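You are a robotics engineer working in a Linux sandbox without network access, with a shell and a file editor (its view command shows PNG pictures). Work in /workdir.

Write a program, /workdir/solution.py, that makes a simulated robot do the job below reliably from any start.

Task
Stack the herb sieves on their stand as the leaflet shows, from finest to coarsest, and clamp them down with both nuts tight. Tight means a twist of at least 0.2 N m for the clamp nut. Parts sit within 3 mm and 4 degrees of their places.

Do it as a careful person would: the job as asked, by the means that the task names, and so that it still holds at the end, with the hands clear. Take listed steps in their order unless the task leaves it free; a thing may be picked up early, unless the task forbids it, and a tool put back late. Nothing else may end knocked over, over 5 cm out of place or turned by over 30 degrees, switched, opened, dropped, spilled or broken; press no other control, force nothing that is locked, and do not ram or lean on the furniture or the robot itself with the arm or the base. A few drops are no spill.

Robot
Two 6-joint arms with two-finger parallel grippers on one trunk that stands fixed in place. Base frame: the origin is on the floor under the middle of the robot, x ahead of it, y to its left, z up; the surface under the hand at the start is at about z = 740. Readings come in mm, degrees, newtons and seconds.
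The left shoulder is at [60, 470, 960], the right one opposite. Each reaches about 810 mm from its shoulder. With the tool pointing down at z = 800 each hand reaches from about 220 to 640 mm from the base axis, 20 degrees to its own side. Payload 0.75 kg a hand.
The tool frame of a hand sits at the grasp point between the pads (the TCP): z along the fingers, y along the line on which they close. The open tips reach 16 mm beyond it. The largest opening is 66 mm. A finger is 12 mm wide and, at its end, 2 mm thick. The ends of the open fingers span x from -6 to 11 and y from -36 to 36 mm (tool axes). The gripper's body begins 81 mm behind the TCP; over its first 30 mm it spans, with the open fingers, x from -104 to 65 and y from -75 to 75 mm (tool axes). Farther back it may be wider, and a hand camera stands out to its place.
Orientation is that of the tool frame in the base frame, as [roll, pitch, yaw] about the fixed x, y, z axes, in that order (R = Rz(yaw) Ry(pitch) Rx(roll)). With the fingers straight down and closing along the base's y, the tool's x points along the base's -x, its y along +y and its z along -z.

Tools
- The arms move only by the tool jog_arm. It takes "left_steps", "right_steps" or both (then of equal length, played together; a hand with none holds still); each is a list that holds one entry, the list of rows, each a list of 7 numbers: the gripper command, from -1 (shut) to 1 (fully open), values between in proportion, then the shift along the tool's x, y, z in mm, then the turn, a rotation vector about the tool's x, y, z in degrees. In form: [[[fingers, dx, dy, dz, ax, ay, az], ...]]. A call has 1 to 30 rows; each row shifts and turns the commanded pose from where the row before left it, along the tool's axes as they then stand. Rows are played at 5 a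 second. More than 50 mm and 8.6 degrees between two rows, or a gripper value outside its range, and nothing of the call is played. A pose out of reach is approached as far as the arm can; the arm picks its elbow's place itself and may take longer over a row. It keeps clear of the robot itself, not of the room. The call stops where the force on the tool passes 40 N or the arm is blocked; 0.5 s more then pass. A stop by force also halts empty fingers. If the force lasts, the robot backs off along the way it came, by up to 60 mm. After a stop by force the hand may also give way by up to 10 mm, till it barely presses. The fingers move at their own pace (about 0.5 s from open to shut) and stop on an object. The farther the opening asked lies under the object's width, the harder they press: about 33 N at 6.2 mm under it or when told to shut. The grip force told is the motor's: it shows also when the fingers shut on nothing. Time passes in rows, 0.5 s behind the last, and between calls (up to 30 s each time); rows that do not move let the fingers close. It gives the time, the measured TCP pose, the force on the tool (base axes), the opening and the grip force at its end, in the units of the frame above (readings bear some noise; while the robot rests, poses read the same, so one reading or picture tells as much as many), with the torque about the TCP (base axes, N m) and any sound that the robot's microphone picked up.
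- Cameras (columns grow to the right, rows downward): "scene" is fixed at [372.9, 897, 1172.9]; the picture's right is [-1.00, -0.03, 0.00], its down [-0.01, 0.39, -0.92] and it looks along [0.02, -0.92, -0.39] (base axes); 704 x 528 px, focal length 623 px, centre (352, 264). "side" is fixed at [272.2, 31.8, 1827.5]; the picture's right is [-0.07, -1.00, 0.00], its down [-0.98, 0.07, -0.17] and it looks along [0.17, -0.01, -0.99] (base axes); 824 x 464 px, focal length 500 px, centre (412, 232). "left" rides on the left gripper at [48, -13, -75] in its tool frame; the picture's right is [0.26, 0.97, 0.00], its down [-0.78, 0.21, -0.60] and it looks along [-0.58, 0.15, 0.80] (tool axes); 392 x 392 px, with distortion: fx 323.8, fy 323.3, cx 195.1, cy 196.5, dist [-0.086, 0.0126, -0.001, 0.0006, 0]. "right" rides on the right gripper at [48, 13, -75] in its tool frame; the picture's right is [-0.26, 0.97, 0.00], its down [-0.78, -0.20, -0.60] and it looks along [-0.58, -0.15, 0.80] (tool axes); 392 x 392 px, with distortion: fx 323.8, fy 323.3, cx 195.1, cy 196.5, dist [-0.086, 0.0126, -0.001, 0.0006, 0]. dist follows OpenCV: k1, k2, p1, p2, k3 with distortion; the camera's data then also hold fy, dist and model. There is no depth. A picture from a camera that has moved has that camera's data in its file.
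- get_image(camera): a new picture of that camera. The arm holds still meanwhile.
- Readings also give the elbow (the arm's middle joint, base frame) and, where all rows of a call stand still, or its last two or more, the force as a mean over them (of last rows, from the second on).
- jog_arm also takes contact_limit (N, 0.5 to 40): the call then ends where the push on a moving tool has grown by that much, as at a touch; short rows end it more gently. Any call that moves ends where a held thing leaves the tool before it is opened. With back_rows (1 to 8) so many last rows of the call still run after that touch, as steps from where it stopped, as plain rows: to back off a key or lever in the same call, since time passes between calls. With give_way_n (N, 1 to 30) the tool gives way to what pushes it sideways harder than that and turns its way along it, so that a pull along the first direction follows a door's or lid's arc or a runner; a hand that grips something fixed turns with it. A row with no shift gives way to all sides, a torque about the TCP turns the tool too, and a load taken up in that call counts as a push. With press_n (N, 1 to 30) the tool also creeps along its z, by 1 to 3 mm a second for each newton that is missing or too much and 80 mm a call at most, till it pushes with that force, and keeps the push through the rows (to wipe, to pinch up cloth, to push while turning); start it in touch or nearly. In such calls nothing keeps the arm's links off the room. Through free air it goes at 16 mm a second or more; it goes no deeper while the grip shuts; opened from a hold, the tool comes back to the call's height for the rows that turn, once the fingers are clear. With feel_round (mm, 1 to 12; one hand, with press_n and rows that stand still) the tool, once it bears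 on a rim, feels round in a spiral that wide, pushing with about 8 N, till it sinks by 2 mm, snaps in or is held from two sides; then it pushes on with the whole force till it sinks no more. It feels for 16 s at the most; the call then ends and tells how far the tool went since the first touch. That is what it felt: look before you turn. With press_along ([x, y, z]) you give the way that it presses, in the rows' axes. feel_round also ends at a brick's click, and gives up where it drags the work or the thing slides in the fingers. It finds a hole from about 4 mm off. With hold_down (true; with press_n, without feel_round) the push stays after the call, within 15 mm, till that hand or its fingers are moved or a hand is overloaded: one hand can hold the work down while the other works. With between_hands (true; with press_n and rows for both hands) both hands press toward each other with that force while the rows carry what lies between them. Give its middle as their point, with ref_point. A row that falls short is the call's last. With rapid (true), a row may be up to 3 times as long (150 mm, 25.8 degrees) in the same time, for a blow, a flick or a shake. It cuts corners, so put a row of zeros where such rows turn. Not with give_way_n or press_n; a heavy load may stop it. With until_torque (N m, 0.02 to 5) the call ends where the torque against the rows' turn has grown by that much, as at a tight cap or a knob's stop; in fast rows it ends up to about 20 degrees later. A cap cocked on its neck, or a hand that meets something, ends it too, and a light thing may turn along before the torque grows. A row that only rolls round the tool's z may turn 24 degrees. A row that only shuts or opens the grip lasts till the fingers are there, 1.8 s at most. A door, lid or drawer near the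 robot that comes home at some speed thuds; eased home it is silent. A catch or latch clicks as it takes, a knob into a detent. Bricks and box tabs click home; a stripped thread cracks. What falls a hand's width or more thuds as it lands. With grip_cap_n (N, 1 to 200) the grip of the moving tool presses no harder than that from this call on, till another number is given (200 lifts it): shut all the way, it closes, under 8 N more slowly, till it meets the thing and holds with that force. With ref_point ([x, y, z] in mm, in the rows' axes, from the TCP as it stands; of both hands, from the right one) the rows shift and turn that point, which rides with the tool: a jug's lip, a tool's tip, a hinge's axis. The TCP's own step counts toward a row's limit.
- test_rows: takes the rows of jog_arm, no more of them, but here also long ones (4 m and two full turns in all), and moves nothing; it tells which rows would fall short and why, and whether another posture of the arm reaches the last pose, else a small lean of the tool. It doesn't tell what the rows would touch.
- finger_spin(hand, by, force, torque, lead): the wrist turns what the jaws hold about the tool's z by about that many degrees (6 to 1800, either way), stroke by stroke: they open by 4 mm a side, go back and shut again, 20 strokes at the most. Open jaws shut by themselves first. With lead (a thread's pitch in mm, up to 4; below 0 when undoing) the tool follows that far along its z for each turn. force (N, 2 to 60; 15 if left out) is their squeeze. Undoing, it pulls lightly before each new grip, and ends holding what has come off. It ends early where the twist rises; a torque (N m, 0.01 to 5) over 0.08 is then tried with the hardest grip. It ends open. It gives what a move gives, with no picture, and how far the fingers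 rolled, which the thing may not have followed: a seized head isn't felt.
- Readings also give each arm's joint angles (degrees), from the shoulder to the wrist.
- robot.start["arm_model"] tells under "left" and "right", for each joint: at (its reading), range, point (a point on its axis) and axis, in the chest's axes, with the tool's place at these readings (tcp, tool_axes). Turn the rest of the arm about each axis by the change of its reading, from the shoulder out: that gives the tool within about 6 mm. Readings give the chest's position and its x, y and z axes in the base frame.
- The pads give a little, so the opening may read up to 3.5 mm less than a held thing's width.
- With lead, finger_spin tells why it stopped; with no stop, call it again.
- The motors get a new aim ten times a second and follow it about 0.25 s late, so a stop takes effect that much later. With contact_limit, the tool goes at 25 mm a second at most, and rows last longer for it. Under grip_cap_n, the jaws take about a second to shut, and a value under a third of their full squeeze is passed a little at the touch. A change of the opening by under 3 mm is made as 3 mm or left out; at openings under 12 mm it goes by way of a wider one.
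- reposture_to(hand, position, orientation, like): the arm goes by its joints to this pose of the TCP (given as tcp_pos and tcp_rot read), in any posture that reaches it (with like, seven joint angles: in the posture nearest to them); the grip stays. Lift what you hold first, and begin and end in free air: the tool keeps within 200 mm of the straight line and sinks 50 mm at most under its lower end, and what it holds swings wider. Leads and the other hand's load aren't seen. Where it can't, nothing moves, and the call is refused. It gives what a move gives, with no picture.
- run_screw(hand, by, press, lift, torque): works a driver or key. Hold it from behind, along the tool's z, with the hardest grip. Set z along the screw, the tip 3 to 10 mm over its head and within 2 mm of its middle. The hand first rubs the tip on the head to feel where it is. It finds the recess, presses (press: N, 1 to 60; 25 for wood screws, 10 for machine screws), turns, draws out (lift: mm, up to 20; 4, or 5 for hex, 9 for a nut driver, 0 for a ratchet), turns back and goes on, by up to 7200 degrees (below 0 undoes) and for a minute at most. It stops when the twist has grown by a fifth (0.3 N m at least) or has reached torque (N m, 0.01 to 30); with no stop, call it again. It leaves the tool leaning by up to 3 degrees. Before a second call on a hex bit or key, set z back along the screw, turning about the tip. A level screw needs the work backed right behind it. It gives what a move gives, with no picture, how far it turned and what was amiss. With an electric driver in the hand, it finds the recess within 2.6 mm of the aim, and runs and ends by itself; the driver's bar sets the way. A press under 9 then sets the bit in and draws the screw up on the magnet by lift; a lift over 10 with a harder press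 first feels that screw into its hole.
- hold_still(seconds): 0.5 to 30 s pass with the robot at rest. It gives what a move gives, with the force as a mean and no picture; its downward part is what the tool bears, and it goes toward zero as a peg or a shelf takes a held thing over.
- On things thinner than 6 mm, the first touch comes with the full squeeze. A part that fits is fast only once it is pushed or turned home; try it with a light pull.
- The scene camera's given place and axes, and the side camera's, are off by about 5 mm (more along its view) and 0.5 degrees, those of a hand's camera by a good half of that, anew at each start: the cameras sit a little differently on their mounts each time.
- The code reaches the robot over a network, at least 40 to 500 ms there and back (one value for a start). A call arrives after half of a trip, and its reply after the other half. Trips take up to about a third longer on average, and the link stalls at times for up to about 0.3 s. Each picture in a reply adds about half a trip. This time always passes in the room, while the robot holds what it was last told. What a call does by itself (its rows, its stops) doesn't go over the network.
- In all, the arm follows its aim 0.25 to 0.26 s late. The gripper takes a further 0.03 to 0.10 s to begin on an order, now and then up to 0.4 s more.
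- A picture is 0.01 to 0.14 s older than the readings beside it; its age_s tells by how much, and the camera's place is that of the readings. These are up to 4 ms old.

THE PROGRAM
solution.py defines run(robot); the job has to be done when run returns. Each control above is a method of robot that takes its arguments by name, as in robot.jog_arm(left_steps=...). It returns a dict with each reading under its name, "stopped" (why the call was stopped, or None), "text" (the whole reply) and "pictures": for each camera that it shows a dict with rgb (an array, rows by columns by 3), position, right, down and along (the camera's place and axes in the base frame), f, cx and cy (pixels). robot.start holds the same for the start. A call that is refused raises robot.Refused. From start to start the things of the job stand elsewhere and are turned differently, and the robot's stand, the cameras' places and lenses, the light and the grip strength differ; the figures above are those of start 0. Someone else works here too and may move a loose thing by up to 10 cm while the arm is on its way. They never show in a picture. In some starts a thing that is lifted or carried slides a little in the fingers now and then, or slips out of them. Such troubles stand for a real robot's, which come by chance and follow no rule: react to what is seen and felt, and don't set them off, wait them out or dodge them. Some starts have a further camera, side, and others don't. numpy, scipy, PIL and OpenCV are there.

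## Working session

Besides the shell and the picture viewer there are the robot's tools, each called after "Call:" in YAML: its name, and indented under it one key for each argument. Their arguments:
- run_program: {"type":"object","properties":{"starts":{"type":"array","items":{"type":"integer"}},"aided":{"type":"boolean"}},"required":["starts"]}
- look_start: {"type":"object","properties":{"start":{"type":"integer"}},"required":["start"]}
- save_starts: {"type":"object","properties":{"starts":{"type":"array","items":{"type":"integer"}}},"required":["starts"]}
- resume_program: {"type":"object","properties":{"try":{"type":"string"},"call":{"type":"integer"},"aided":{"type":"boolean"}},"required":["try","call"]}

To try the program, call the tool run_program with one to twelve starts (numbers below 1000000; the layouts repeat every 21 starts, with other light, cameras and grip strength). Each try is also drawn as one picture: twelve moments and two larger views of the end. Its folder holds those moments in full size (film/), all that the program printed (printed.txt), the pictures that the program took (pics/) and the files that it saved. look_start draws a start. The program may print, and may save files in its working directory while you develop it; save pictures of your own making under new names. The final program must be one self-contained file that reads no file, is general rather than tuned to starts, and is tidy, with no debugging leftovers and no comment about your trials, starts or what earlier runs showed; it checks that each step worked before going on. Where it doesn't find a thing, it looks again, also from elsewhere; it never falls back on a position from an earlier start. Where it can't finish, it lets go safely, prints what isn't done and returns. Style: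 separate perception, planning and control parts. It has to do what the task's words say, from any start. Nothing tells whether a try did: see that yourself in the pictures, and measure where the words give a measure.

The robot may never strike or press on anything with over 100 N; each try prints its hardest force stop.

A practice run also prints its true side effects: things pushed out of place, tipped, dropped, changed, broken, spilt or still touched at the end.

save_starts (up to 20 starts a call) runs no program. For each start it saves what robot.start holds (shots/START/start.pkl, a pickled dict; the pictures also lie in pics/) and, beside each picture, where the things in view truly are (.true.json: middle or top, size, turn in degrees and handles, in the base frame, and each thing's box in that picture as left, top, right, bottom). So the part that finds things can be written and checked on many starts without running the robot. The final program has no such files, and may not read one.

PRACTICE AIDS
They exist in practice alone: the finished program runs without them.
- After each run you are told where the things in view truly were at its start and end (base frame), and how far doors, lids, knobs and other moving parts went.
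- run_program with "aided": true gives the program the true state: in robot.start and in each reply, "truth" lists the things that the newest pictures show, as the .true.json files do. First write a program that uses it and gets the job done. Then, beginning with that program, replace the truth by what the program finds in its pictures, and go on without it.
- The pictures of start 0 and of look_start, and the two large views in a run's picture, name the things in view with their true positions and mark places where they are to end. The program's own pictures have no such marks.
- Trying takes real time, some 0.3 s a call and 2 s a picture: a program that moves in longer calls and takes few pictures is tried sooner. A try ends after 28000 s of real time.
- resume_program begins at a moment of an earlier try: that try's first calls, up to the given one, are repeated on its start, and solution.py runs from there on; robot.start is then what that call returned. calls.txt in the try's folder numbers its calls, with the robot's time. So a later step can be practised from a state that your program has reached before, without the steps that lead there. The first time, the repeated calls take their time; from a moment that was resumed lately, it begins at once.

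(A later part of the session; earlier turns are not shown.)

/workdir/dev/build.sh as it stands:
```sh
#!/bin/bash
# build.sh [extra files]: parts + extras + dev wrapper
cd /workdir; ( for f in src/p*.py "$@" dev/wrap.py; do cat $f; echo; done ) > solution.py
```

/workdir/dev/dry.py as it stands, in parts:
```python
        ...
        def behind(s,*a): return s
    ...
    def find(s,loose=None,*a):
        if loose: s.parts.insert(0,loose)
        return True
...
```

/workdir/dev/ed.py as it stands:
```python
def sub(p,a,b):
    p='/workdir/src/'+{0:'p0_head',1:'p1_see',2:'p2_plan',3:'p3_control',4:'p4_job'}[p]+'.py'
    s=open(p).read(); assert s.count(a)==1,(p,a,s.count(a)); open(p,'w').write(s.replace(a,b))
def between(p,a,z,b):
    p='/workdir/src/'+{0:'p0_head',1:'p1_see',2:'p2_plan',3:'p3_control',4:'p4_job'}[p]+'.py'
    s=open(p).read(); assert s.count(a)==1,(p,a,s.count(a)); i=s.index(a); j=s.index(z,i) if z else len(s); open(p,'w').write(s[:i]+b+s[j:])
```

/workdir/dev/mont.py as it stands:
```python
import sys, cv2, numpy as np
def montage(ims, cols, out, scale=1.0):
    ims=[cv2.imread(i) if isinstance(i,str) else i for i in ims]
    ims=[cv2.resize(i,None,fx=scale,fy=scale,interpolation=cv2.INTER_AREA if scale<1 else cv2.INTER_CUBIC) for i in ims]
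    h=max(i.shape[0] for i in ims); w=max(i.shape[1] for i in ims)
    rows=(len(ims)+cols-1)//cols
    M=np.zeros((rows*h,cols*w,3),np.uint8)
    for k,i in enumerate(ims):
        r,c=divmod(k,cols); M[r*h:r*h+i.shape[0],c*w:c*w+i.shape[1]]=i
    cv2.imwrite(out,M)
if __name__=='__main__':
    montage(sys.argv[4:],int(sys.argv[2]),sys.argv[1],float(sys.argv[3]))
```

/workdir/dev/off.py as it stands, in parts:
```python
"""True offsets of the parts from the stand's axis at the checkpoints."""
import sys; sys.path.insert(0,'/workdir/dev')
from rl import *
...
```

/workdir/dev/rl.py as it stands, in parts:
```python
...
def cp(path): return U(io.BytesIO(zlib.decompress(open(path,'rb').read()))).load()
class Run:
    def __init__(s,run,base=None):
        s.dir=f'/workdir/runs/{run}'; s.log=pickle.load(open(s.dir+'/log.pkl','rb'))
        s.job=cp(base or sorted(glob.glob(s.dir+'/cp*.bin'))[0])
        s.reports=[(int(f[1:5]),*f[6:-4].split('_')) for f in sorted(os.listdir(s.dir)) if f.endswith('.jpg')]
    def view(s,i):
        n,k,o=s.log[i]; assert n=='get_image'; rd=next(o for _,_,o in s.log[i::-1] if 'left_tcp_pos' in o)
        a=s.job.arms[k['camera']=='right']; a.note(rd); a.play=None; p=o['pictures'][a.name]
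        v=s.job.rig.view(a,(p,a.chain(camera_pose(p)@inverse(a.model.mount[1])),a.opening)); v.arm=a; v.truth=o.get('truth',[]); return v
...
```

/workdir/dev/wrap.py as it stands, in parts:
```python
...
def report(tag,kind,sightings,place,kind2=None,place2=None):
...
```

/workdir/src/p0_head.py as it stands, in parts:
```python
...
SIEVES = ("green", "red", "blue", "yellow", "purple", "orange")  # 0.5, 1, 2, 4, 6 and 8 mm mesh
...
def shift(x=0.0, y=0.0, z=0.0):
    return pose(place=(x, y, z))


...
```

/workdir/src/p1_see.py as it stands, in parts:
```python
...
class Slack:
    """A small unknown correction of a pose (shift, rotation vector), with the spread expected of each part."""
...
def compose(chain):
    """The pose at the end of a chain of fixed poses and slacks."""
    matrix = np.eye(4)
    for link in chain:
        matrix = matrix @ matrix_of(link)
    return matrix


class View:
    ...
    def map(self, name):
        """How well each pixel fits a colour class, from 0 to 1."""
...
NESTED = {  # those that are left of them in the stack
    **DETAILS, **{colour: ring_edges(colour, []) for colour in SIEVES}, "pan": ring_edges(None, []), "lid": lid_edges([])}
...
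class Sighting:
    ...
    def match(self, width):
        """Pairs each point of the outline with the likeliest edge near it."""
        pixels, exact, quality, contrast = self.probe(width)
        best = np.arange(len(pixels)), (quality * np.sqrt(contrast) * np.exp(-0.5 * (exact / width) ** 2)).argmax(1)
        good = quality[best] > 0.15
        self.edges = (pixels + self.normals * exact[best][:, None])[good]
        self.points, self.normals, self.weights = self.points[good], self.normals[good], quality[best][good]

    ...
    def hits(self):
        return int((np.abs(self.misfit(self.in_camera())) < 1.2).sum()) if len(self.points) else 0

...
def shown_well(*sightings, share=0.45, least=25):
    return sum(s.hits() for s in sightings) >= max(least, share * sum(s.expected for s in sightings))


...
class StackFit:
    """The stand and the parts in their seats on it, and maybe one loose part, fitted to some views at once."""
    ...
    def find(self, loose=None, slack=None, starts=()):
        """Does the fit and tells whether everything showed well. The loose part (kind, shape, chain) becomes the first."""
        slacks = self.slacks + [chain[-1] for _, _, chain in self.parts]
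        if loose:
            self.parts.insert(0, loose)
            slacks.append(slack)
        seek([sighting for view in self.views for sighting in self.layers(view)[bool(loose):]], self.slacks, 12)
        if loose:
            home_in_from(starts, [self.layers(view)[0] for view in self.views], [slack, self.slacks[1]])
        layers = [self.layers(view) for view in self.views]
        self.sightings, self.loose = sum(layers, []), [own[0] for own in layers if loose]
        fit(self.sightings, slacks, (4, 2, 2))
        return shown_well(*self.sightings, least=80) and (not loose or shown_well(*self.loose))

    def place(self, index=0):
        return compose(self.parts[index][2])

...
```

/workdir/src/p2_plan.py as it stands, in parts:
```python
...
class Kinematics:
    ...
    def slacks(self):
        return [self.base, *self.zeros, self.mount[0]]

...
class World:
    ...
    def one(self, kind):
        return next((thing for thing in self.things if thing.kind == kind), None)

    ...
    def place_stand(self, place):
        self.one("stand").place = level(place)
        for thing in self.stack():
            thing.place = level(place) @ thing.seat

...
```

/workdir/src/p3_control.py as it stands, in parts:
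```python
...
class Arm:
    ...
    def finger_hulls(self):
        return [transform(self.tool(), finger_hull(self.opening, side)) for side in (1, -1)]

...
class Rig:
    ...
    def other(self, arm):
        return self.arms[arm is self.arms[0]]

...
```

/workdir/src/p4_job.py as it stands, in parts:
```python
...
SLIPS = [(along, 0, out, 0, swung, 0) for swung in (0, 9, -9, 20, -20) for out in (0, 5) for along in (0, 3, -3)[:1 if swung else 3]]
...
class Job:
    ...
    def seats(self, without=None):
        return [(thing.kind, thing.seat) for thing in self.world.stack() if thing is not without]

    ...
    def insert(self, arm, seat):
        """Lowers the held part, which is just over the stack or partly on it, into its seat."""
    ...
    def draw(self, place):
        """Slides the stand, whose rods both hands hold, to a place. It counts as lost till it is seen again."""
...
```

View /workdir/v/m.png

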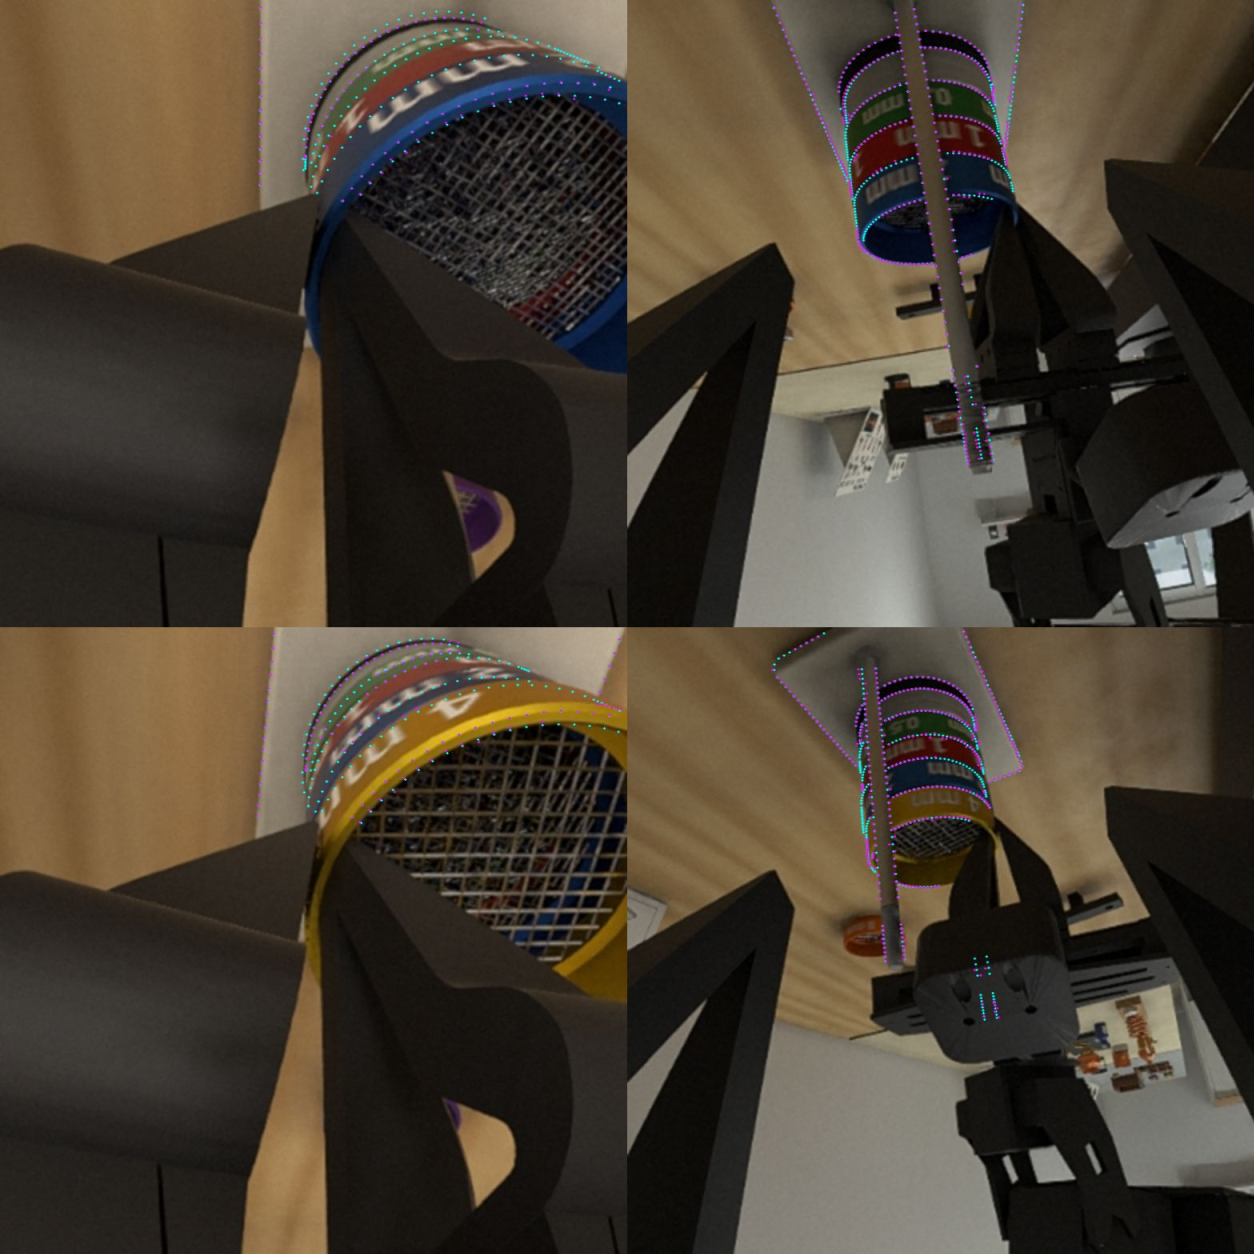

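```bash
cd /workdir/dev && cat > /tmp/e3.py <<'E'
import sys; sys.path.insert(0,'/workdir/dev')
from ed import *
sub(1,'''        return shown_well(*self.sightings, least=80) and (not loose or shown_well(*self.loose))''','''        if loose and not shown_well(*self.loose, share=0.3 if loose[0] in SIEVES else 0.45):  # a sieve's label hides its colour
            return False
        return shown_well(*self.sightings, least=80)''')
E
python3 /tmp/e3.py && cd /workdir && dev/build.sh && python3 - <<'E'
import glob,re,collections,numpy as np
S=collections.defaultdict(list)
for f in glob.glob('/workdir/runs/03[0-3]_*/report.txt'):
    for l in open(f):
        m=re.match(r'(\d+)\s+(\w+) (\w+) (\d+)/(\d+) all (\d+)/(\d+)',l)
        if m and int(m[5]):
            k=m[3] if m[3] in('pan','lid','bar','nut','stand') else 'sieve'
            S[m[2],k].append((int(m[4])/int(m[5]),int(m[6])/int(m[7]),int(m[4]),f[14:-11],m[1]))
for k,v in sorted(S.items()):
    print(k,len(v),'first',np.round(sorted(x[0] for x in v)[:4],2),'all',np.round(sorted(x[1] for x in v)[:3],2),'n',sorted(x[2] for x in v)[:3],min(v)[3:])
E
```

```text
('confirm', 'bar') 24 first [0.17 0.96 0.97 0.98] all [0.17 0.96 0.97] n [13, 75, 75] ('030_start4', '50')
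('confirm', 'lid') 14 first [0.93 0.95 0.96 0.96] all [0.93 0.95 0.96] n [87, 89, 90] ('033_start32', '447')
('confirm', 'nut') 32 first [0.17 0.75 0.85 0.85] all [0.17 0.75 0.85] n [24, 103, 117] ('033_start32', '538')
('confirm', 'pan') 19 first [0.1  0.25 0.79 0.81] all [0.1  0.25 0.79] n [13, 30, 59] ('032_start22', '103')
('confirm', 'sieve') 114 first [0.   0.06 0.27 0.55] all [0.   0.06 0.27] n [0, 4, 30] ('033_start34', '247')
('end', 'stand') 8 first [0.44 0.45 0.53 0.54] all [0.33 0.33 0.34] n [30, 34, 46] ('030_start6', '991')
('hand', 'bar') 10 first [0.89 0.9  0.9  0.94] all [0.89 0.9  0.9 ] n [31, 37, 45] ('030_start2', '64')
('hand', 'nut') 7 first [0.76 0.76 0.82 0.85] all [0.76 0.76 0.82] n [74, 77, 80] ('030_start6', '119')
('hand', 'pan') 1 first [0.96] all [0.96] n [48] ('030_start2', '100')
('hand', 'sieve') 18 first [0.51 0.54 0.55 0.56] all [0.51 0.54 0.55] n [26, 28, 29] ('033_start33', '335')
('held', 'bar') 78 first [0.9 0.9 0.9 0.9] all [0.64 0.65 0.66] n [34, 34, 35] ('033_start32', '530')
('held', 'lid') 61 first [0.74 0.74 0.75 0.75] all [0.56 0.57 0.58] n [58, 58, 59] ('033_start31', '419')
('held', 'nut') 127 first [0.73 0.77 0.77 0.77] all [0.68 0.71 0.71] n [70, 71, 72] ('033_start33', '713')
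('held', 'pan') 59 first [0.68 0.73 0.82 0.82] all [0.82 0.83 0.85] n [41, 41, 42] ('033_start32', '141')
('held', 'sieve') 414 first [0.3  0.33 0.35 0.36] all [0.51 0.54 0.54] n [19, 23, 23] ('030_start6', '308')
('seated', 'bar') 12 first [0.92 0.93 0.95 0.96] all [0.7  0.7  0.71] n [62, 63, 66] ('030_start2', '484')
('seated', 'lid') 14 first [0.78 0.86 0.87 0.87] all [0.65 0.67 0.7 ] n [69, 69, 70] ('032_start28', '605')
('seated', 'nut') 305 first [0.67 0.69 0.69 0.69] all [0.64 0.65 0.67] n [92, 93, 94] ('031_start6', '835')
('seated', 'pan') 16 first [0.48 0.5  0.84 0.86] all [0.72 0.73 0.83] n [69, 72, 72] ('032_start22', '131')
('seated', 'sieve') 95 first [0. 0. 0. 0.] all [0.49 0.5  0.5 ] n [0, 0, 0] ('032_start28', '408')
('stand', 'stand') 207 first [0.11 0.14 0.21 0.26] all [0.5  0.51 0.51] n [3, 4, 4] ('033_start31', '839')
```

Call:
run_program:
  starts: [35,36,37,38,39]
  aided: true

```text
start 35: the program ran to its end; ended at 1374 s after 822 calls; force stops 0; side effects: none; picture: runs/034_start35/film.png
truly, at the start (base frame, mm): catch pan middle [406.0, -278.0, 753.0], turned -20.0 degrees; green sieve middle [412.0, 110.0, 753.0], turned -119.0 degrees; red sieve middle [617.0, 374.0, 753.0], turned -67.0 degrees; blue sieve middle [581.0, -209.0, 753.0], turned 60.0 degrees; yellow sieve middle [555.0, 164.0, 753.0], turned -69.0 degrees; purple sieve middle [694.0, 141.0, 753.0], turned 71.0 degrees; orange sieve middle [417.0, -146.0, 753.0], turned -157.0 degrees; sieve lid middle [629.0, -335.0, 753.0], turned -34.0 degrees; clamp bar middle [285.0, 41.0, 755.0], turned 59.0 degrees; clamp nut middle [470.0, 269.0, 749.0], turned 126.0 degrees; clamp nut middle [505.0, -496.0, 749.0], turned 146.0 degrees;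 sieve stand middle [570.0, -20.0, 847.0], turned -90.0 degrees
truly, at the end (base frame, mm): catch pan middle [564.0, -15.0, 772.0], turned 36.0 degrees; green sieve middle [564.0, -15.0, 791.0], turned -144.0 degrees; red sieve middle [564.0, -15.0, 810.0], turned -126.0 degrees; blue sieve middle [564.0, -15.0, 829.0], turned 82.0 degrees; yellow sieve middle [565.0, -16.0, 848.0], turned -98.0 degrees; purple sieve middle [565.0, -16.0, 867.0], turned 78.0 degrees; orange sieve middle [565.0, -16.0, 886.0], turned 114.0 degrees; sieve lid middle [565.0, -16.0, 905.0], turned 9.0 degrees; clamp bar middle [565.0, -15.0, 917.0], turned 87.0 degrees; clamp nut middle [567.0, 49.0, 942.0], turned -2.0 degrees; clamp nut middle [561.0, -79.0, 942.0], turned -170.0 degrees
The sieves are stacked and clamped.
calls 822 pics 234 cpu 217

start 36: the program ran to its end; ended at 1469 s after 863 calls; force stops 0; side effects: none; picture: runs/034_start36/film.png
truly, at the start (base frame, mm): catch pan middle [354.0, -198.0, 753.0], turned 88.0 degrees; green sieve middle [676.0, 290.0, 753.0], turned 166.0 degrees; red sieve middle [273.0, 324.0, 753.0], turned 47.0 degrees; blue sieve middle [290.0, -301.0, 753.0], turned 93.0 degrees; yellow sieve middle [403.0, 408.0, 753.0], turned 107.0 degrees; purple sieve middle [612.0, -103.0, 753.0], turned -15.0 degrees; orange sieve middle [387.0, 12.0, 753.0], turned -32.0 degrees; sieve lid middle [586.0, -238.0, 753.0], turned -148.0 degrees; clamp bar middle [414.0, 243.0, 755.0], turned -41.0 degrees; clamp nut middle [643.0, 181.0, 749.0], turned -124.0 degrees; clamp nut middle [461.0, -161.0, 749.0], turned 130.0 degrees; sieve stand middle [520.0, 80.0, 847.0], turned -90.0 degrees; leaflet middle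 [787.0, -24.0, 873.0], turned -92.0 degrees
truly, at the end (base frame, mm): catch pan middle [513.0, 76.0, 772.0], turned 147.0 degrees; green sieve middle [513.0, 76.0, 791.0], turned 129.0 degrees; red sieve middle [513.0, 76.0, 810.0], turned -79.0 degrees; blue sieve middle [512.0, 75.0, 829.0], turned -162.0 degrees; yellow sieve middle [513.0, 75.0, 848.0], turned 33.0 degrees; purple sieve middle [513.0, 75.0, 867.0], turned -40.0 degrees; orange sieve middle [513.0, 75.0, 886.0], turned -27.0 degrees; sieve lid middle [513.0, 75.0, 905.0], turned -114.0 degrees; clamp bar middle [513.0, 75.0, 917.0], turned -92.0 degrees; clamp nut middle [515.0, 140.0, 942.0], turned 17.0 degrees; clamp nut middle [510.0, 12.0, 942.0], turned 154.0 degrees
474   ! the bar does not sit right
566   ! a move was stopped: stopped in row 7 (right hand): the held thing left the tool; the commanded pose is now the measured one
The sieves are stacked and clamped.
calls 863 pics 255 cpu 211

start 37: the program ran to its end; ended at 1535 s after 820 calls; force stops 0; side effects: none; picture: runs/034_start37/film.png
truly, at the start (base frame, mm): catch pan middle [281.0, -346.0, 753.0], turned 3.0 degrees; green sieve middle [323.0, 106.0, 753.0], turned -148.0 degrees; red sieve middle [454.0, 191.0, 753.0], turned 104.0 degrees; blue sieve middle [523.0, -139.0, 753.0], turned 84.0 degrees; yellow sieve middle [680.0, 380.0, 753.0], turned -40.0 degrees; purple sieve middle [660.0, 89.0, 753.0], turned -103.0 degrees; orange sieve middle [363.0, -176.0, 753.0], turned -37.0 degrees; sieve lid middle [523.0, -254.0, 753.0], turned 125.0 degrees; clamp bar middle [679.0, 232.0, 755.0], turned 22.0 degrees; clamp nut middle [512.0, 391.0, 749.0], turned -51.0 degrees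; clamp nut middle [379.0, -283.0, 749.0], turned -40.0 degrees; sieve stand middle [520.0, 30.0, 847.0], turned -90.0 degrees
truly, at the end (base frame, mm): catch pan middle [514.0, 30.0, 772.0], turned 125.0 degrees; green sieve middle [514.0, 30.0, 791.0], turned 152.0 degrees; red sieve middle [514.0, 29.0, 810.0], turned 52.0 degrees; blue sieve middle [515.0, 28.0, 829.0], turned 113.0 degrees; yellow sieve middle [515.0, 29.0, 848.0], turned -54.0 degrees; purple sieve middle [515.0, 29.0, 867.0], turned -85.0 degrees; orange sieve middle [515.0, 28.0, 886.0], turned 8.0 degrees; sieve lid middle [514.0, 28.0, 905.0], turned 159.0 degrees; clamp bar middle [515.0, 29.0, 917.0], turned -89.0 degrees; clamp nut middle [513.0, 94.0, 942.0], turned 164.0 degrees; clamp nut middle [515.0, -34.0, 942.0], turned -41.0 degrees
The sieves are stacked and clamped.
calls 820 pics 231 cpu 213

start 38: the program ran to its end; ended at 1438 s after 882 calls; force stops 0; side effects: none; picture: runs/034_start38/film.png
truly, at the start (base frame, mm): catch pan middle [517.0, -334.0, 753.0], turned -136.0 degrees; green sieve middle [354.0, 234.0, 753.0], turned 7.0 degrees; red sieve middle [485.0, 233.0, 753.0], turned -85.0 degrees; blue sieve middle [610.0, -175.0, 753.0], turned -78.0 degrees; yellow sieve middle [612.0, 318.0, 753.0], turned 163.0 degrees; purple sieve middle [654.0, 150.0, 753.0], turned -165.0 degrees; orange sieve middle [313.0, 74.0, 753.0], turned 27.0 degrees; sieve lid middle [389.0, -142.0, 753.0], turned 48.0 degrees; clamp bar middle [431.0, 71.0, 755.0], turned -90.0 degrees; clamp nut middle [379.0, 407.0, 749.0], turned 121.0 degrees; clamp nut middle [368.0, -353.0, 749.0], turned 152.0 degrees; sieve stand middle [520.0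, 30.0, 847.0], turned -90.0 degrees
truly, at the end (base frame, mm): catch pan middle [515.0, 28.0, 772.0], turned -69.0 degrees; green sieve middle [515.0, 28.0, 791.0], turned -17.0 degrees; red sieve middle [515.0, 28.0, 810.0], turned -150.0 degrees; blue sieve middle [515.0, 29.0, 829.0], turned -86.0 degrees; yellow sieve middle [515.0, 29.0, 848.0], turned 106.0 degrees; purple sieve middle [515.0, 30.0, 867.0], turned -155.0 degrees; orange sieve middle [515.0, 30.0, 886.0], turned -71.0 degrees; sieve lid middle [515.0, 29.0, 905.0], turned 54.0 degrees; clamp bar middle [515.0, 28.0, 917.0], turned -91.0 degrees; clamp nut middle [515.0, 93.0, 942.0], turned -10.0 degrees; clamp nut middle [513.0, -35.0, 942.0], turned -137.0 degrees
The sieves are stacked and clamped.
calls 882 pics 241 cpu 246

start 39: the program ran to its end; ended at 1578 s after 879 calls; force stops 0; side effects: none; picture: runs/034_start39/film.png
truly, at the start (base frame, mm): catch pan middle [618.0, -395.0, 753.0], turned -170.0 degrees; green sieve middle [752.0, 349.0, 753.0], turned 98.0 degrees; red sieve middle [566.0, 371.0, 753.0], turned -152.0 degrees; blue sieve middle [678.0, -134.0, 753.0], turned -70.0 degrees; yellow sieve middle [374.0, 55.0, 753.0], turned -105.0 degrees; purple sieve middle [705.0, 206.0, 753.0], turned 21.0 degrees; orange sieve middle [399.0, -61.0, 753.0], turned -100.0 degrees; sieve lid middle [599.0, -266.0, 753.0], turned 96.0 degrees; clamp bar middle [459.0, 214.0, 755.0], turned 73.0 degrees; clamp nut middle [551.0, 212.0, 749.0], turned 47.0 degrees; clamp nut middle [597.0, -190.0, 749.0], turned -77.0 degrees; sieve stand middle [620.0, 30.0, 847.0], turned -90.0 degrees
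truly, at the end (base frame, mm): catch pan middle [608.0, 24.0, 772.0], turned -99.0 degrees; green sieve middle [608.0, 24.0, 791.0], turned 91.0 degrees; red sieve middle [609.0, 24.0, 810.0], turned 122.0 degrees; blue sieve middle [610.0, 25.0, 829.0], turned -87.0 degrees; yellow sieve middle [609.0, 25.0, 848.0], turned -138.0 degrees; purple sieve middle [609.0, 25.0, 867.0], turned 28.0 degrees; orange sieve middle [609.0, 25.0, 886.0], turned -72.0 degrees; sieve lid middle [608.0, 25.0, 905.0], turned 142.0 degrees; clamp bar middle [609.0, 24.0, 917.0], turned 92.0 degrees; clamp nut middle [606.0, 88.0, 942.0], turned -68.0 degrees; clamp nut middle [610.0, -40.0, 942.0], turned -91.0 degrees
72   ! the orange has moved
The sieves are stacked and clamped.
calls 879 pics 249 cpu 233
```

```bash
cd /workdir; awk '$1>425 && $1<600' runs/034_start36/report.txt | cut -c1-130; python3 - <<'E'
import glob,re,collections,numpy as np
L=[]
for f in glob.glob('/workdir/runs/03[1-4]_*/report.txt'):
    for l in open(f):
        m=re.match(r'(\d+)\s+(stand|held|seated) (\w+) (\d+)/(\d+) all (\d+)/(\d+)',l)
        if m and (int(m[4]) or m[2]=='stand'): L.append((round(int(m[6])/int(m[7]),2),f[14:-11],m[1],m[2],m[3]))
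L.sort(); print(L[:12]); print(np.percentile([x[0] for x in L],[1,5,25,50]))
E
```

```text
431  stand stand 106/120 all 232/367 | err [ 1.4 -1.9 -0.5] at [370.0, 3.0, 847.0] tilt 0
436  held bar 43/44 all 351/512 rel [ -1.7   2.9 201.2] lean 0.8 | err [ 0.4  0.6 -1.3] tilt 1
436 #   in 40.0 [ 2.6  1.4 39.2 -0.3 -0.7  0.6]
439  held bar 44/44 all 338/507 rel [ -0.7  -0.2 200.9] lean 0.4 | err [ 0.3 -0.3 -0.6] tilt 0
444  held bar 43/43 all 335/503 rel [ -0.6   0.3 195.5] lean 0.2 | err [ 0.7  0.1 -1. ] tilt 0
447  held bar 44/44 all 327/481 rel [  0.8   1.3 185.2] lean 0.9 | err [ 0.7  0.1 -1.3] tilt 1
447 #   in 23.6 [ 1.2 -1.  23.2 -0.8 -0.4  0.1]
450  held bar 37/39 all 271/415 rel [  0.2   1.8 161.4] lean 0.8 | err [ 1.5  0.6 -1.1] tilt 1
450 #   in -0.3 [ 1.7 -0.4 -0.6  0.7 -0.3 -0. ]
454  seated bar 65/74 all 302/537 rel [ -2.7  -2.1 155.7] lean 1.6 | err [-3.1 -3.4 -5.8] tilt 0
460  held bar 38/39 all 255/464 rel [ -3.4  -2.4 157.2] lean 0.3 | err [-2.4 -3.5 -5.3] tilt 0
460 #   in -4.6 [-2.6  3.2 -4.8 -0.3  0.1 -1.2]
464  seated bar 70/75 all 318/531 rel [ -3.2  -2.5 155.9] lean 1.2 | err [-3.4 -2.8 -5.6] tilt 0
469  held bar 35/42 all 245/463 rel [ -2.4  -2.  155.6] lean 0.4 | err [-2.4 -2.1 -5.9] tilt 0
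469 #   in -6.3 [-2.2  2.2 -6.4 -0.4  0.1 -1.1]
473  seated bar 69/74 all 309/531 rel [ -3.   -2.3 156.2] lean 1.3 | err [-3.3 -3.5 -5.3] tilt 0
474 #   ! the bar does not sit right
474 # bar right 20 0
478  confirm bar 77/83 all 77/83 | err [-0.5 -3.7 -3. ] at [370.0, 4.0, 917.0] tilt 0
487  stand stand 118/120 all 319/530 | err [ 0.9 -4.2 -0.4] at [370.0, 3.0, 847.0] tilt 0
491  held bar 51/52 all 448/664 rel [  4.1   0.1 207.5] lean 0.5 | err [ 0.1 -0.6 -1. ] tilt 0
491 #   in 45.8 [ 0.7 -4.4 45.5 -0.5  0.2  1.2]
495  held bar 52/52 all 432/652 rel [  0.4  -1.5 201.2] lean 0.3 | err [ 0.4 -1.2 -0.3] tilt 1
498  held bar 52/52 all 430/647 rel [ -0.6  -0.7 196.5] lean 0.5 | err [ 0.6 -0.5 -1. ] tilt 1
501  held bar 52/52 all 404/612 rel [ -0.6  -0.5 187.3] lean 0.4 | err [ 0.6 -1.2 -1.2] tilt 0
501 #   in 25.4 [ 0.   0.3 25.3  0.4 -0.1 -0.2]
504  held bar 39/42 all 348/556 rel [ -0.5  -0.5 163.1] lean 0.1 | err [ 0.6 -1.3 -0.4] tilt 0
504 #   in 1.2 [-0.   0.4  1.1  0.1 -0.   0.3]
508  seated bar 68/71 all 406/617 rel [ -0.8  -0.7 160.8] lean 0.4 | err [ 0.3 -0.3 -0.7] tilt 0
509 # cp
509 # nut left 0 0
514  confirm nut 129/137 all 129/137 | err [ 4.5 -4.6  0.9] at [456.0, 272.0, 749.0] tilt 0
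526  stand stand 87/97 all 326/470 | err [ 0.7 -3.1 -1.1] at [370.0, 3.0, 847.0] tilt 0
531  held nut 82/94 all 623/860 rel [  1.9  64.6 227. ] lean 1.9 | err [ 1.  -0.9  1. ] tilt 0
531 #   in 27.3 [ 1.1 -2.1 26.8 -0.1  1.9  0. ]
534  held nut 76/93 all 607/831 rel [ -0.5  63.6 222.7] lean 0.8 | err [ 0.7 -0.2  0.7] tilt 2
543  held nut 78/93 all 604/826 rel [ -0.2  63.4 217. ] lean 0.3 | err [ 0.8 -0.5  1. ] tilt 2
546  held nut 83/93 all 588/805 rel [ -0.5  63.8 206.3] lean 0.2 | err [ 0.6 -1.   0.3] tilt 2
546 #   in 6.2 [ 0.2  0.3  6.2  0.2 -0.1 -0. ]
549  held nut 77/94 all 570/805 rel [ -0.7  63.5 200.8] lean 0.9 | err [ 0.5 -0.2  0.8] tilt 0
549 #   in 0.8 [-0.1  0.5  0.6  0.4  0.8  0. ]
553  seated nut 115/136 all 732/1029 rel [ -0.6  63.2 200.8] lean 0.9 | err [ 0.5 -0.4  0.8] tilt 0
554 # cp
554 # nut right 0 0
560  confirm nut 128/138 all 128/138 | err [-1.3 -5.6  0. ] at [461.0, -161.0, 749.0] tilt 0
566 #   ! a move was stopped: stopped in row 7 (right hand): the held thing left the tool; the commanded pose is now the measured 
570 # nut right 0 0
573  confirm nut 126/139 all 126/139 | err [-1.2 -5.8  0.1] at [463.0, -164.0, 749.0] tilt 0
580  stand stand 109/143 all 228/284 | err [-0.5 -3.4  0.1] at [370.0, 3.0, 847.0] tilt 0
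585  held nut 82/94 all 659/887 rel [ -0.3 -61.7 225.4] lean 1.1 | err [-0.8  0.1 -0.6] tilt 2
585 #   in 25.5 [ 1.6 -1.2 25.2 -0.7  0.8  0. ]
590  held nut 83/94 all 649/883 rel [ -1.3 -62.1 224.2] lean 0.6 | err [-0.7 -0.3 -0.8] tilt 2
595  held nut 82/94 all 641/888 rel [ -1.4 -63.7 217.6] lean 0.7 | err [-1.   0.  -0.4] tilt 1
598  held nut 82/94 all 625/869 rel [ -1.2 -63.6 206.9] lean 0.2 | err [-0.7  0.3 -0.1] tilt 1
598 #   in 6.9 [ 0.2  0.2  6.8 -0.1  0.2 -0. ]
[(0.49, '034_start35', '763', 'stand', 'stand'), (0.5, '033_start33', '968', 'stand', 'stand'), (0.5, '034_start39', '602', 'stand', 'stand'), (0.51, '031_start1', '320', 'held', 'orange'), (0.51, '031_start1', '485', 'stand', 'stand'), (0.51, '033_start34', '546', 'stand', 'stand'), (0.51, '034_start36', '610', 'stand', 'stand'), (0.51, '034_start36', '804', 'stand', 'stand'), (0.51, '034_start39', '445', 'held', 'lid'), (0.52, '031_start1', '687', 'stand', 'stand'), (0.52, '034_start37', '558', 'stand', 'stand'), (0.52, '034_start37', '766', 'stand', 'stand')]
[0.53 0.59 0.68 0.74]
```

```bash
cd /workdir && python3 - <<'E'
import cv2,numpy as np
a=cv2.imread('runs/034_start36/r0454_seated_bar.jpg'); b=cv2.imread('runs/034_start35/r0763_stand_stand.jpg'); c=cv2.imread('runs/034_start39/r0602_stand_stand.jpg')
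cv2.imwrite('v/m.png',cv2.resize(np.vstack([a,np.hstack([b[:,:784],c[:,:784]])]),None,fx=.8,fy=.8,interpolation=cv2.INTER_AREA))
E
```

```text
(no output)
```

View /workdir/v/m.png

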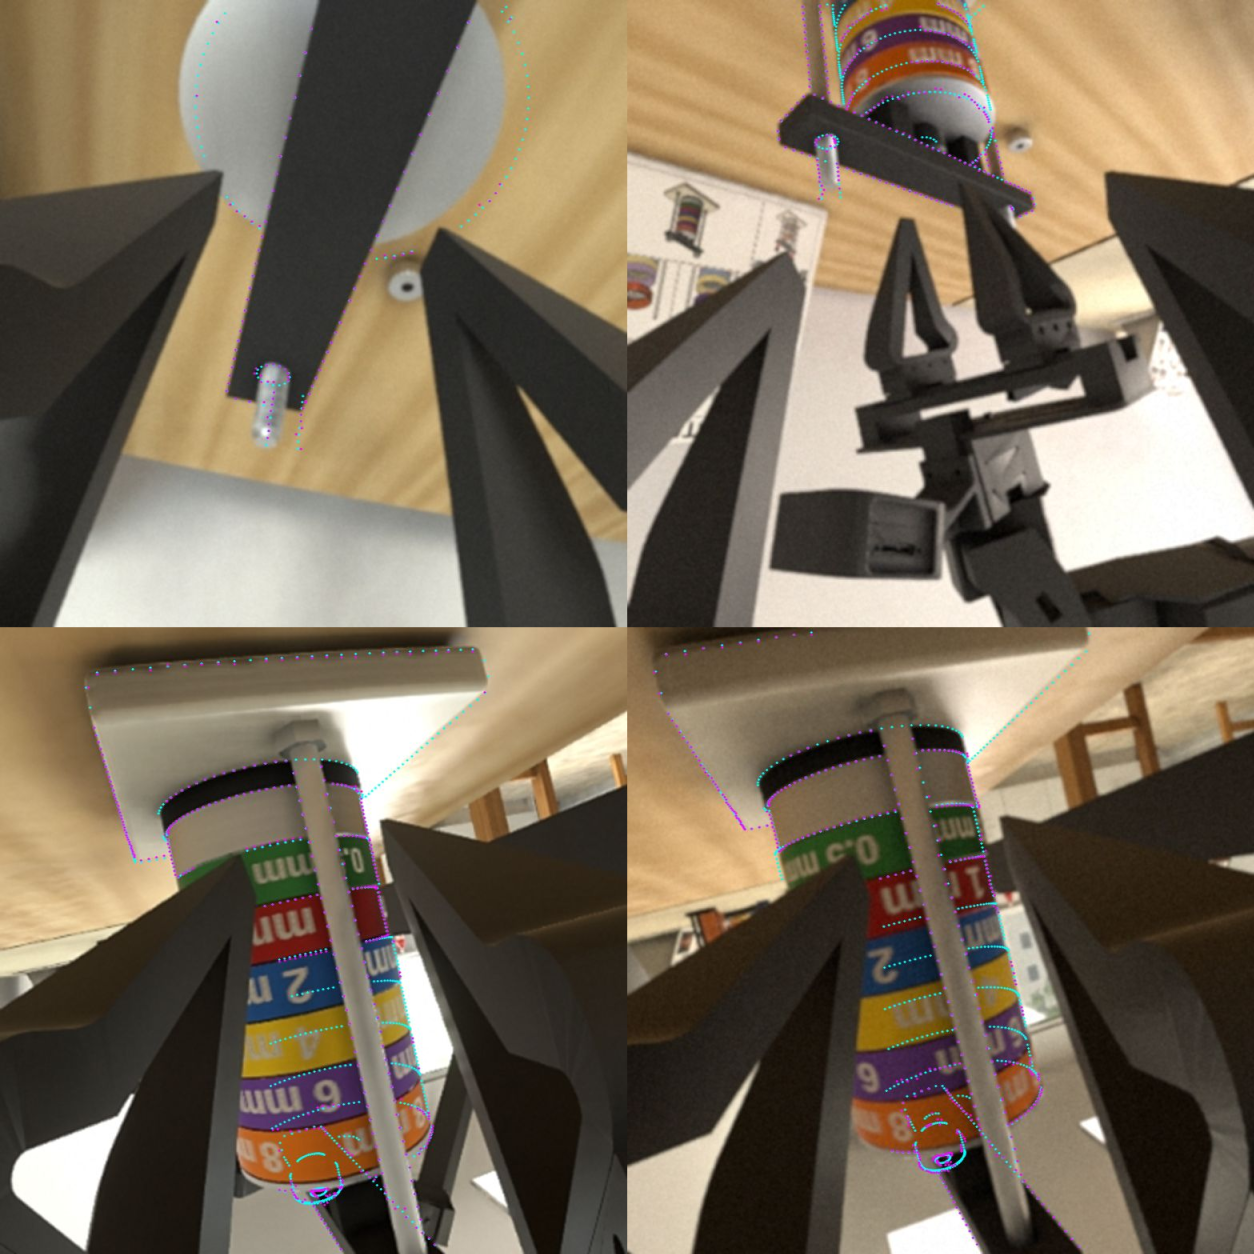

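```bash
cd /workdir/dev && cat > s1.py <<'E'
from rl import *
np.set_printoptions(precision=1,suppress=True,linewidth=200)
r=Run('034_start36'); cps=sorted(glob.glob(r.dir+'/cp*.bin')); r.job=job=cp([c for c in cps if int(c[-8:-4])<430][-1])
bar=job.world.one('bar')
def views(i,n=2):
    vs=[r.view(j) for j in range(i-n+1,i+1)]
    return [v.behind(*job.rig.other(v.arm).finger_hulls()) for v in vs]
s=StackFit(views(431,1),job.world.one('stand').place,job.seats()); print(s.find(),s.stand[1].value); job.world.place_stand(compose(s.stand))
for i in (454,):
  for k in range(3):
    s=StackFit(views(i),job.world.one('stand').place@shift(.5*k,-.5*k),job.seats()); sl=Slack(2,2,2.5,2.5,2.5,1)
    print(s.find(('bar',NESTED['bar'],s.stand+[bar.aim,sl]),sl,SLIPS[:1]),'stand',s.stand[1].value,'plays',[x.value for x in s.slacks[1:]],'bar',sl.value, [(x.hits(),x.expected) for x in s.sightings if x.expected])
E
OMP_NUM_THREADS=1 python3 s1.py; cat lib.py
```

```text
True [ 1.1 -1.3 -0.5 -0.   0.1  0. ]
True stand [ 0.8 -2.3  2.1  0.   0.2  0.6] plays [array([0.7, 0. , 1.3, 0. , 0.1, 0. ]), array([ 0.8, -0.1,  0.3, -0. ,  0.1,  0.1])] bar [-2.6  2.7 -6.2 -1.5 -0.2 -1.1] [(65, 74), (12, 50), (0, 5), (11, 18), (85, 97), (25, 52), (19, 46), (19, 54), (19, 49), (0, 26), (0, 7), (9, 9), (12, 18), (27, 27), (0, 4)]
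True stand [ 0.4 -1.8  2.1 -0.   0.1  0.6] plays [array([0.6, 0. , 1.4, 0. , 0.1, 0. ]), array([ 0.8, -0.2,  0.3, -0. ,  0.1,  0.1])] bar [-2.6  2.7 -6.2 -1.5 -0.2 -1.1] [(65, 74), (11, 51), (0, 4), (10, 18), (84, 97), (23, 52), (18, 46), (19, 54), (19, 48), (0, 26), (0, 7), (8, 9), (13, 18), (27, 27), (0, 4)]
True stand [-1.9  1.5 -0.3 -0.   0.1 -0.3] plays [array([ 0.5,  0.1, -0.1, -0. ,  0.1,  0.1]), array([ 0.1, -0.2, -0.4, -0.1, -0.1,  0. ])] bar [ 0.3  0.1 -1.7 -0.2 -0.1 -0.3] [(66, 70), (50, 50), (17, 18), (82, 87), (50, 63), (15, 49), (14, 57), (3, 32), (0, 11), (0, 4), (13, 14), (18, 18), (27, 27), (1, 1)]
import glob,pickle,sys,os,json
for _f in sorted(glob.glob('/workdir/src/p*.py')): exec(compile(open(_f).read(),_f,'exec'))
np.set_printoptions(precision=2,suppress=True,linewidth=200)
from mont import montage
def draw(view,sightings,scale=2,edges=False):
    im=cv2.resize(view.rgb[...,::-1],None,fx=scale,fy=scale,interpolation=cv2.INTER_CUBIC)
    dot=lambda u,c:cv2.circle(im,tuple(int(v) for v in np.clip((u+.5)*scale-.5,-1e4,1e4)*16),12,c,-1,cv2.LINE_AA,4)
    for s in sightings:
        if s.view.rgb is not view.rgb: continue
        for P,uv,n,cls in s.outline():
            for u in uv: dot(u,(255,255,0))
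        if edges and len(s.points):
            for u in s.edges: dot(u,(255,0,255))
    return im
def rpy(a): return turn(2,a[2])@turn(1,a[1])@turn(0,a[0])
```

```bash
cd /workdir/dev && cat >> s1.py <<'E'
v=s.views[1]; im=draw(v,s.sightings,6,True)[:700,500:1700]
m=np.hstack([cv2.resize((v.map(c)*255).astype(np.uint8)[:117,120:253],None,fx=3,fy=3) for c in('orange','purple','yellow')])
cv2.imwrite('../v/m.png',np.vstack([im[:,:1197],np.dstack([m]*3)]))
E
OMP_NUM_THREADS=1 python3 s1.py >/dev/null
```

```text
(no output)
```

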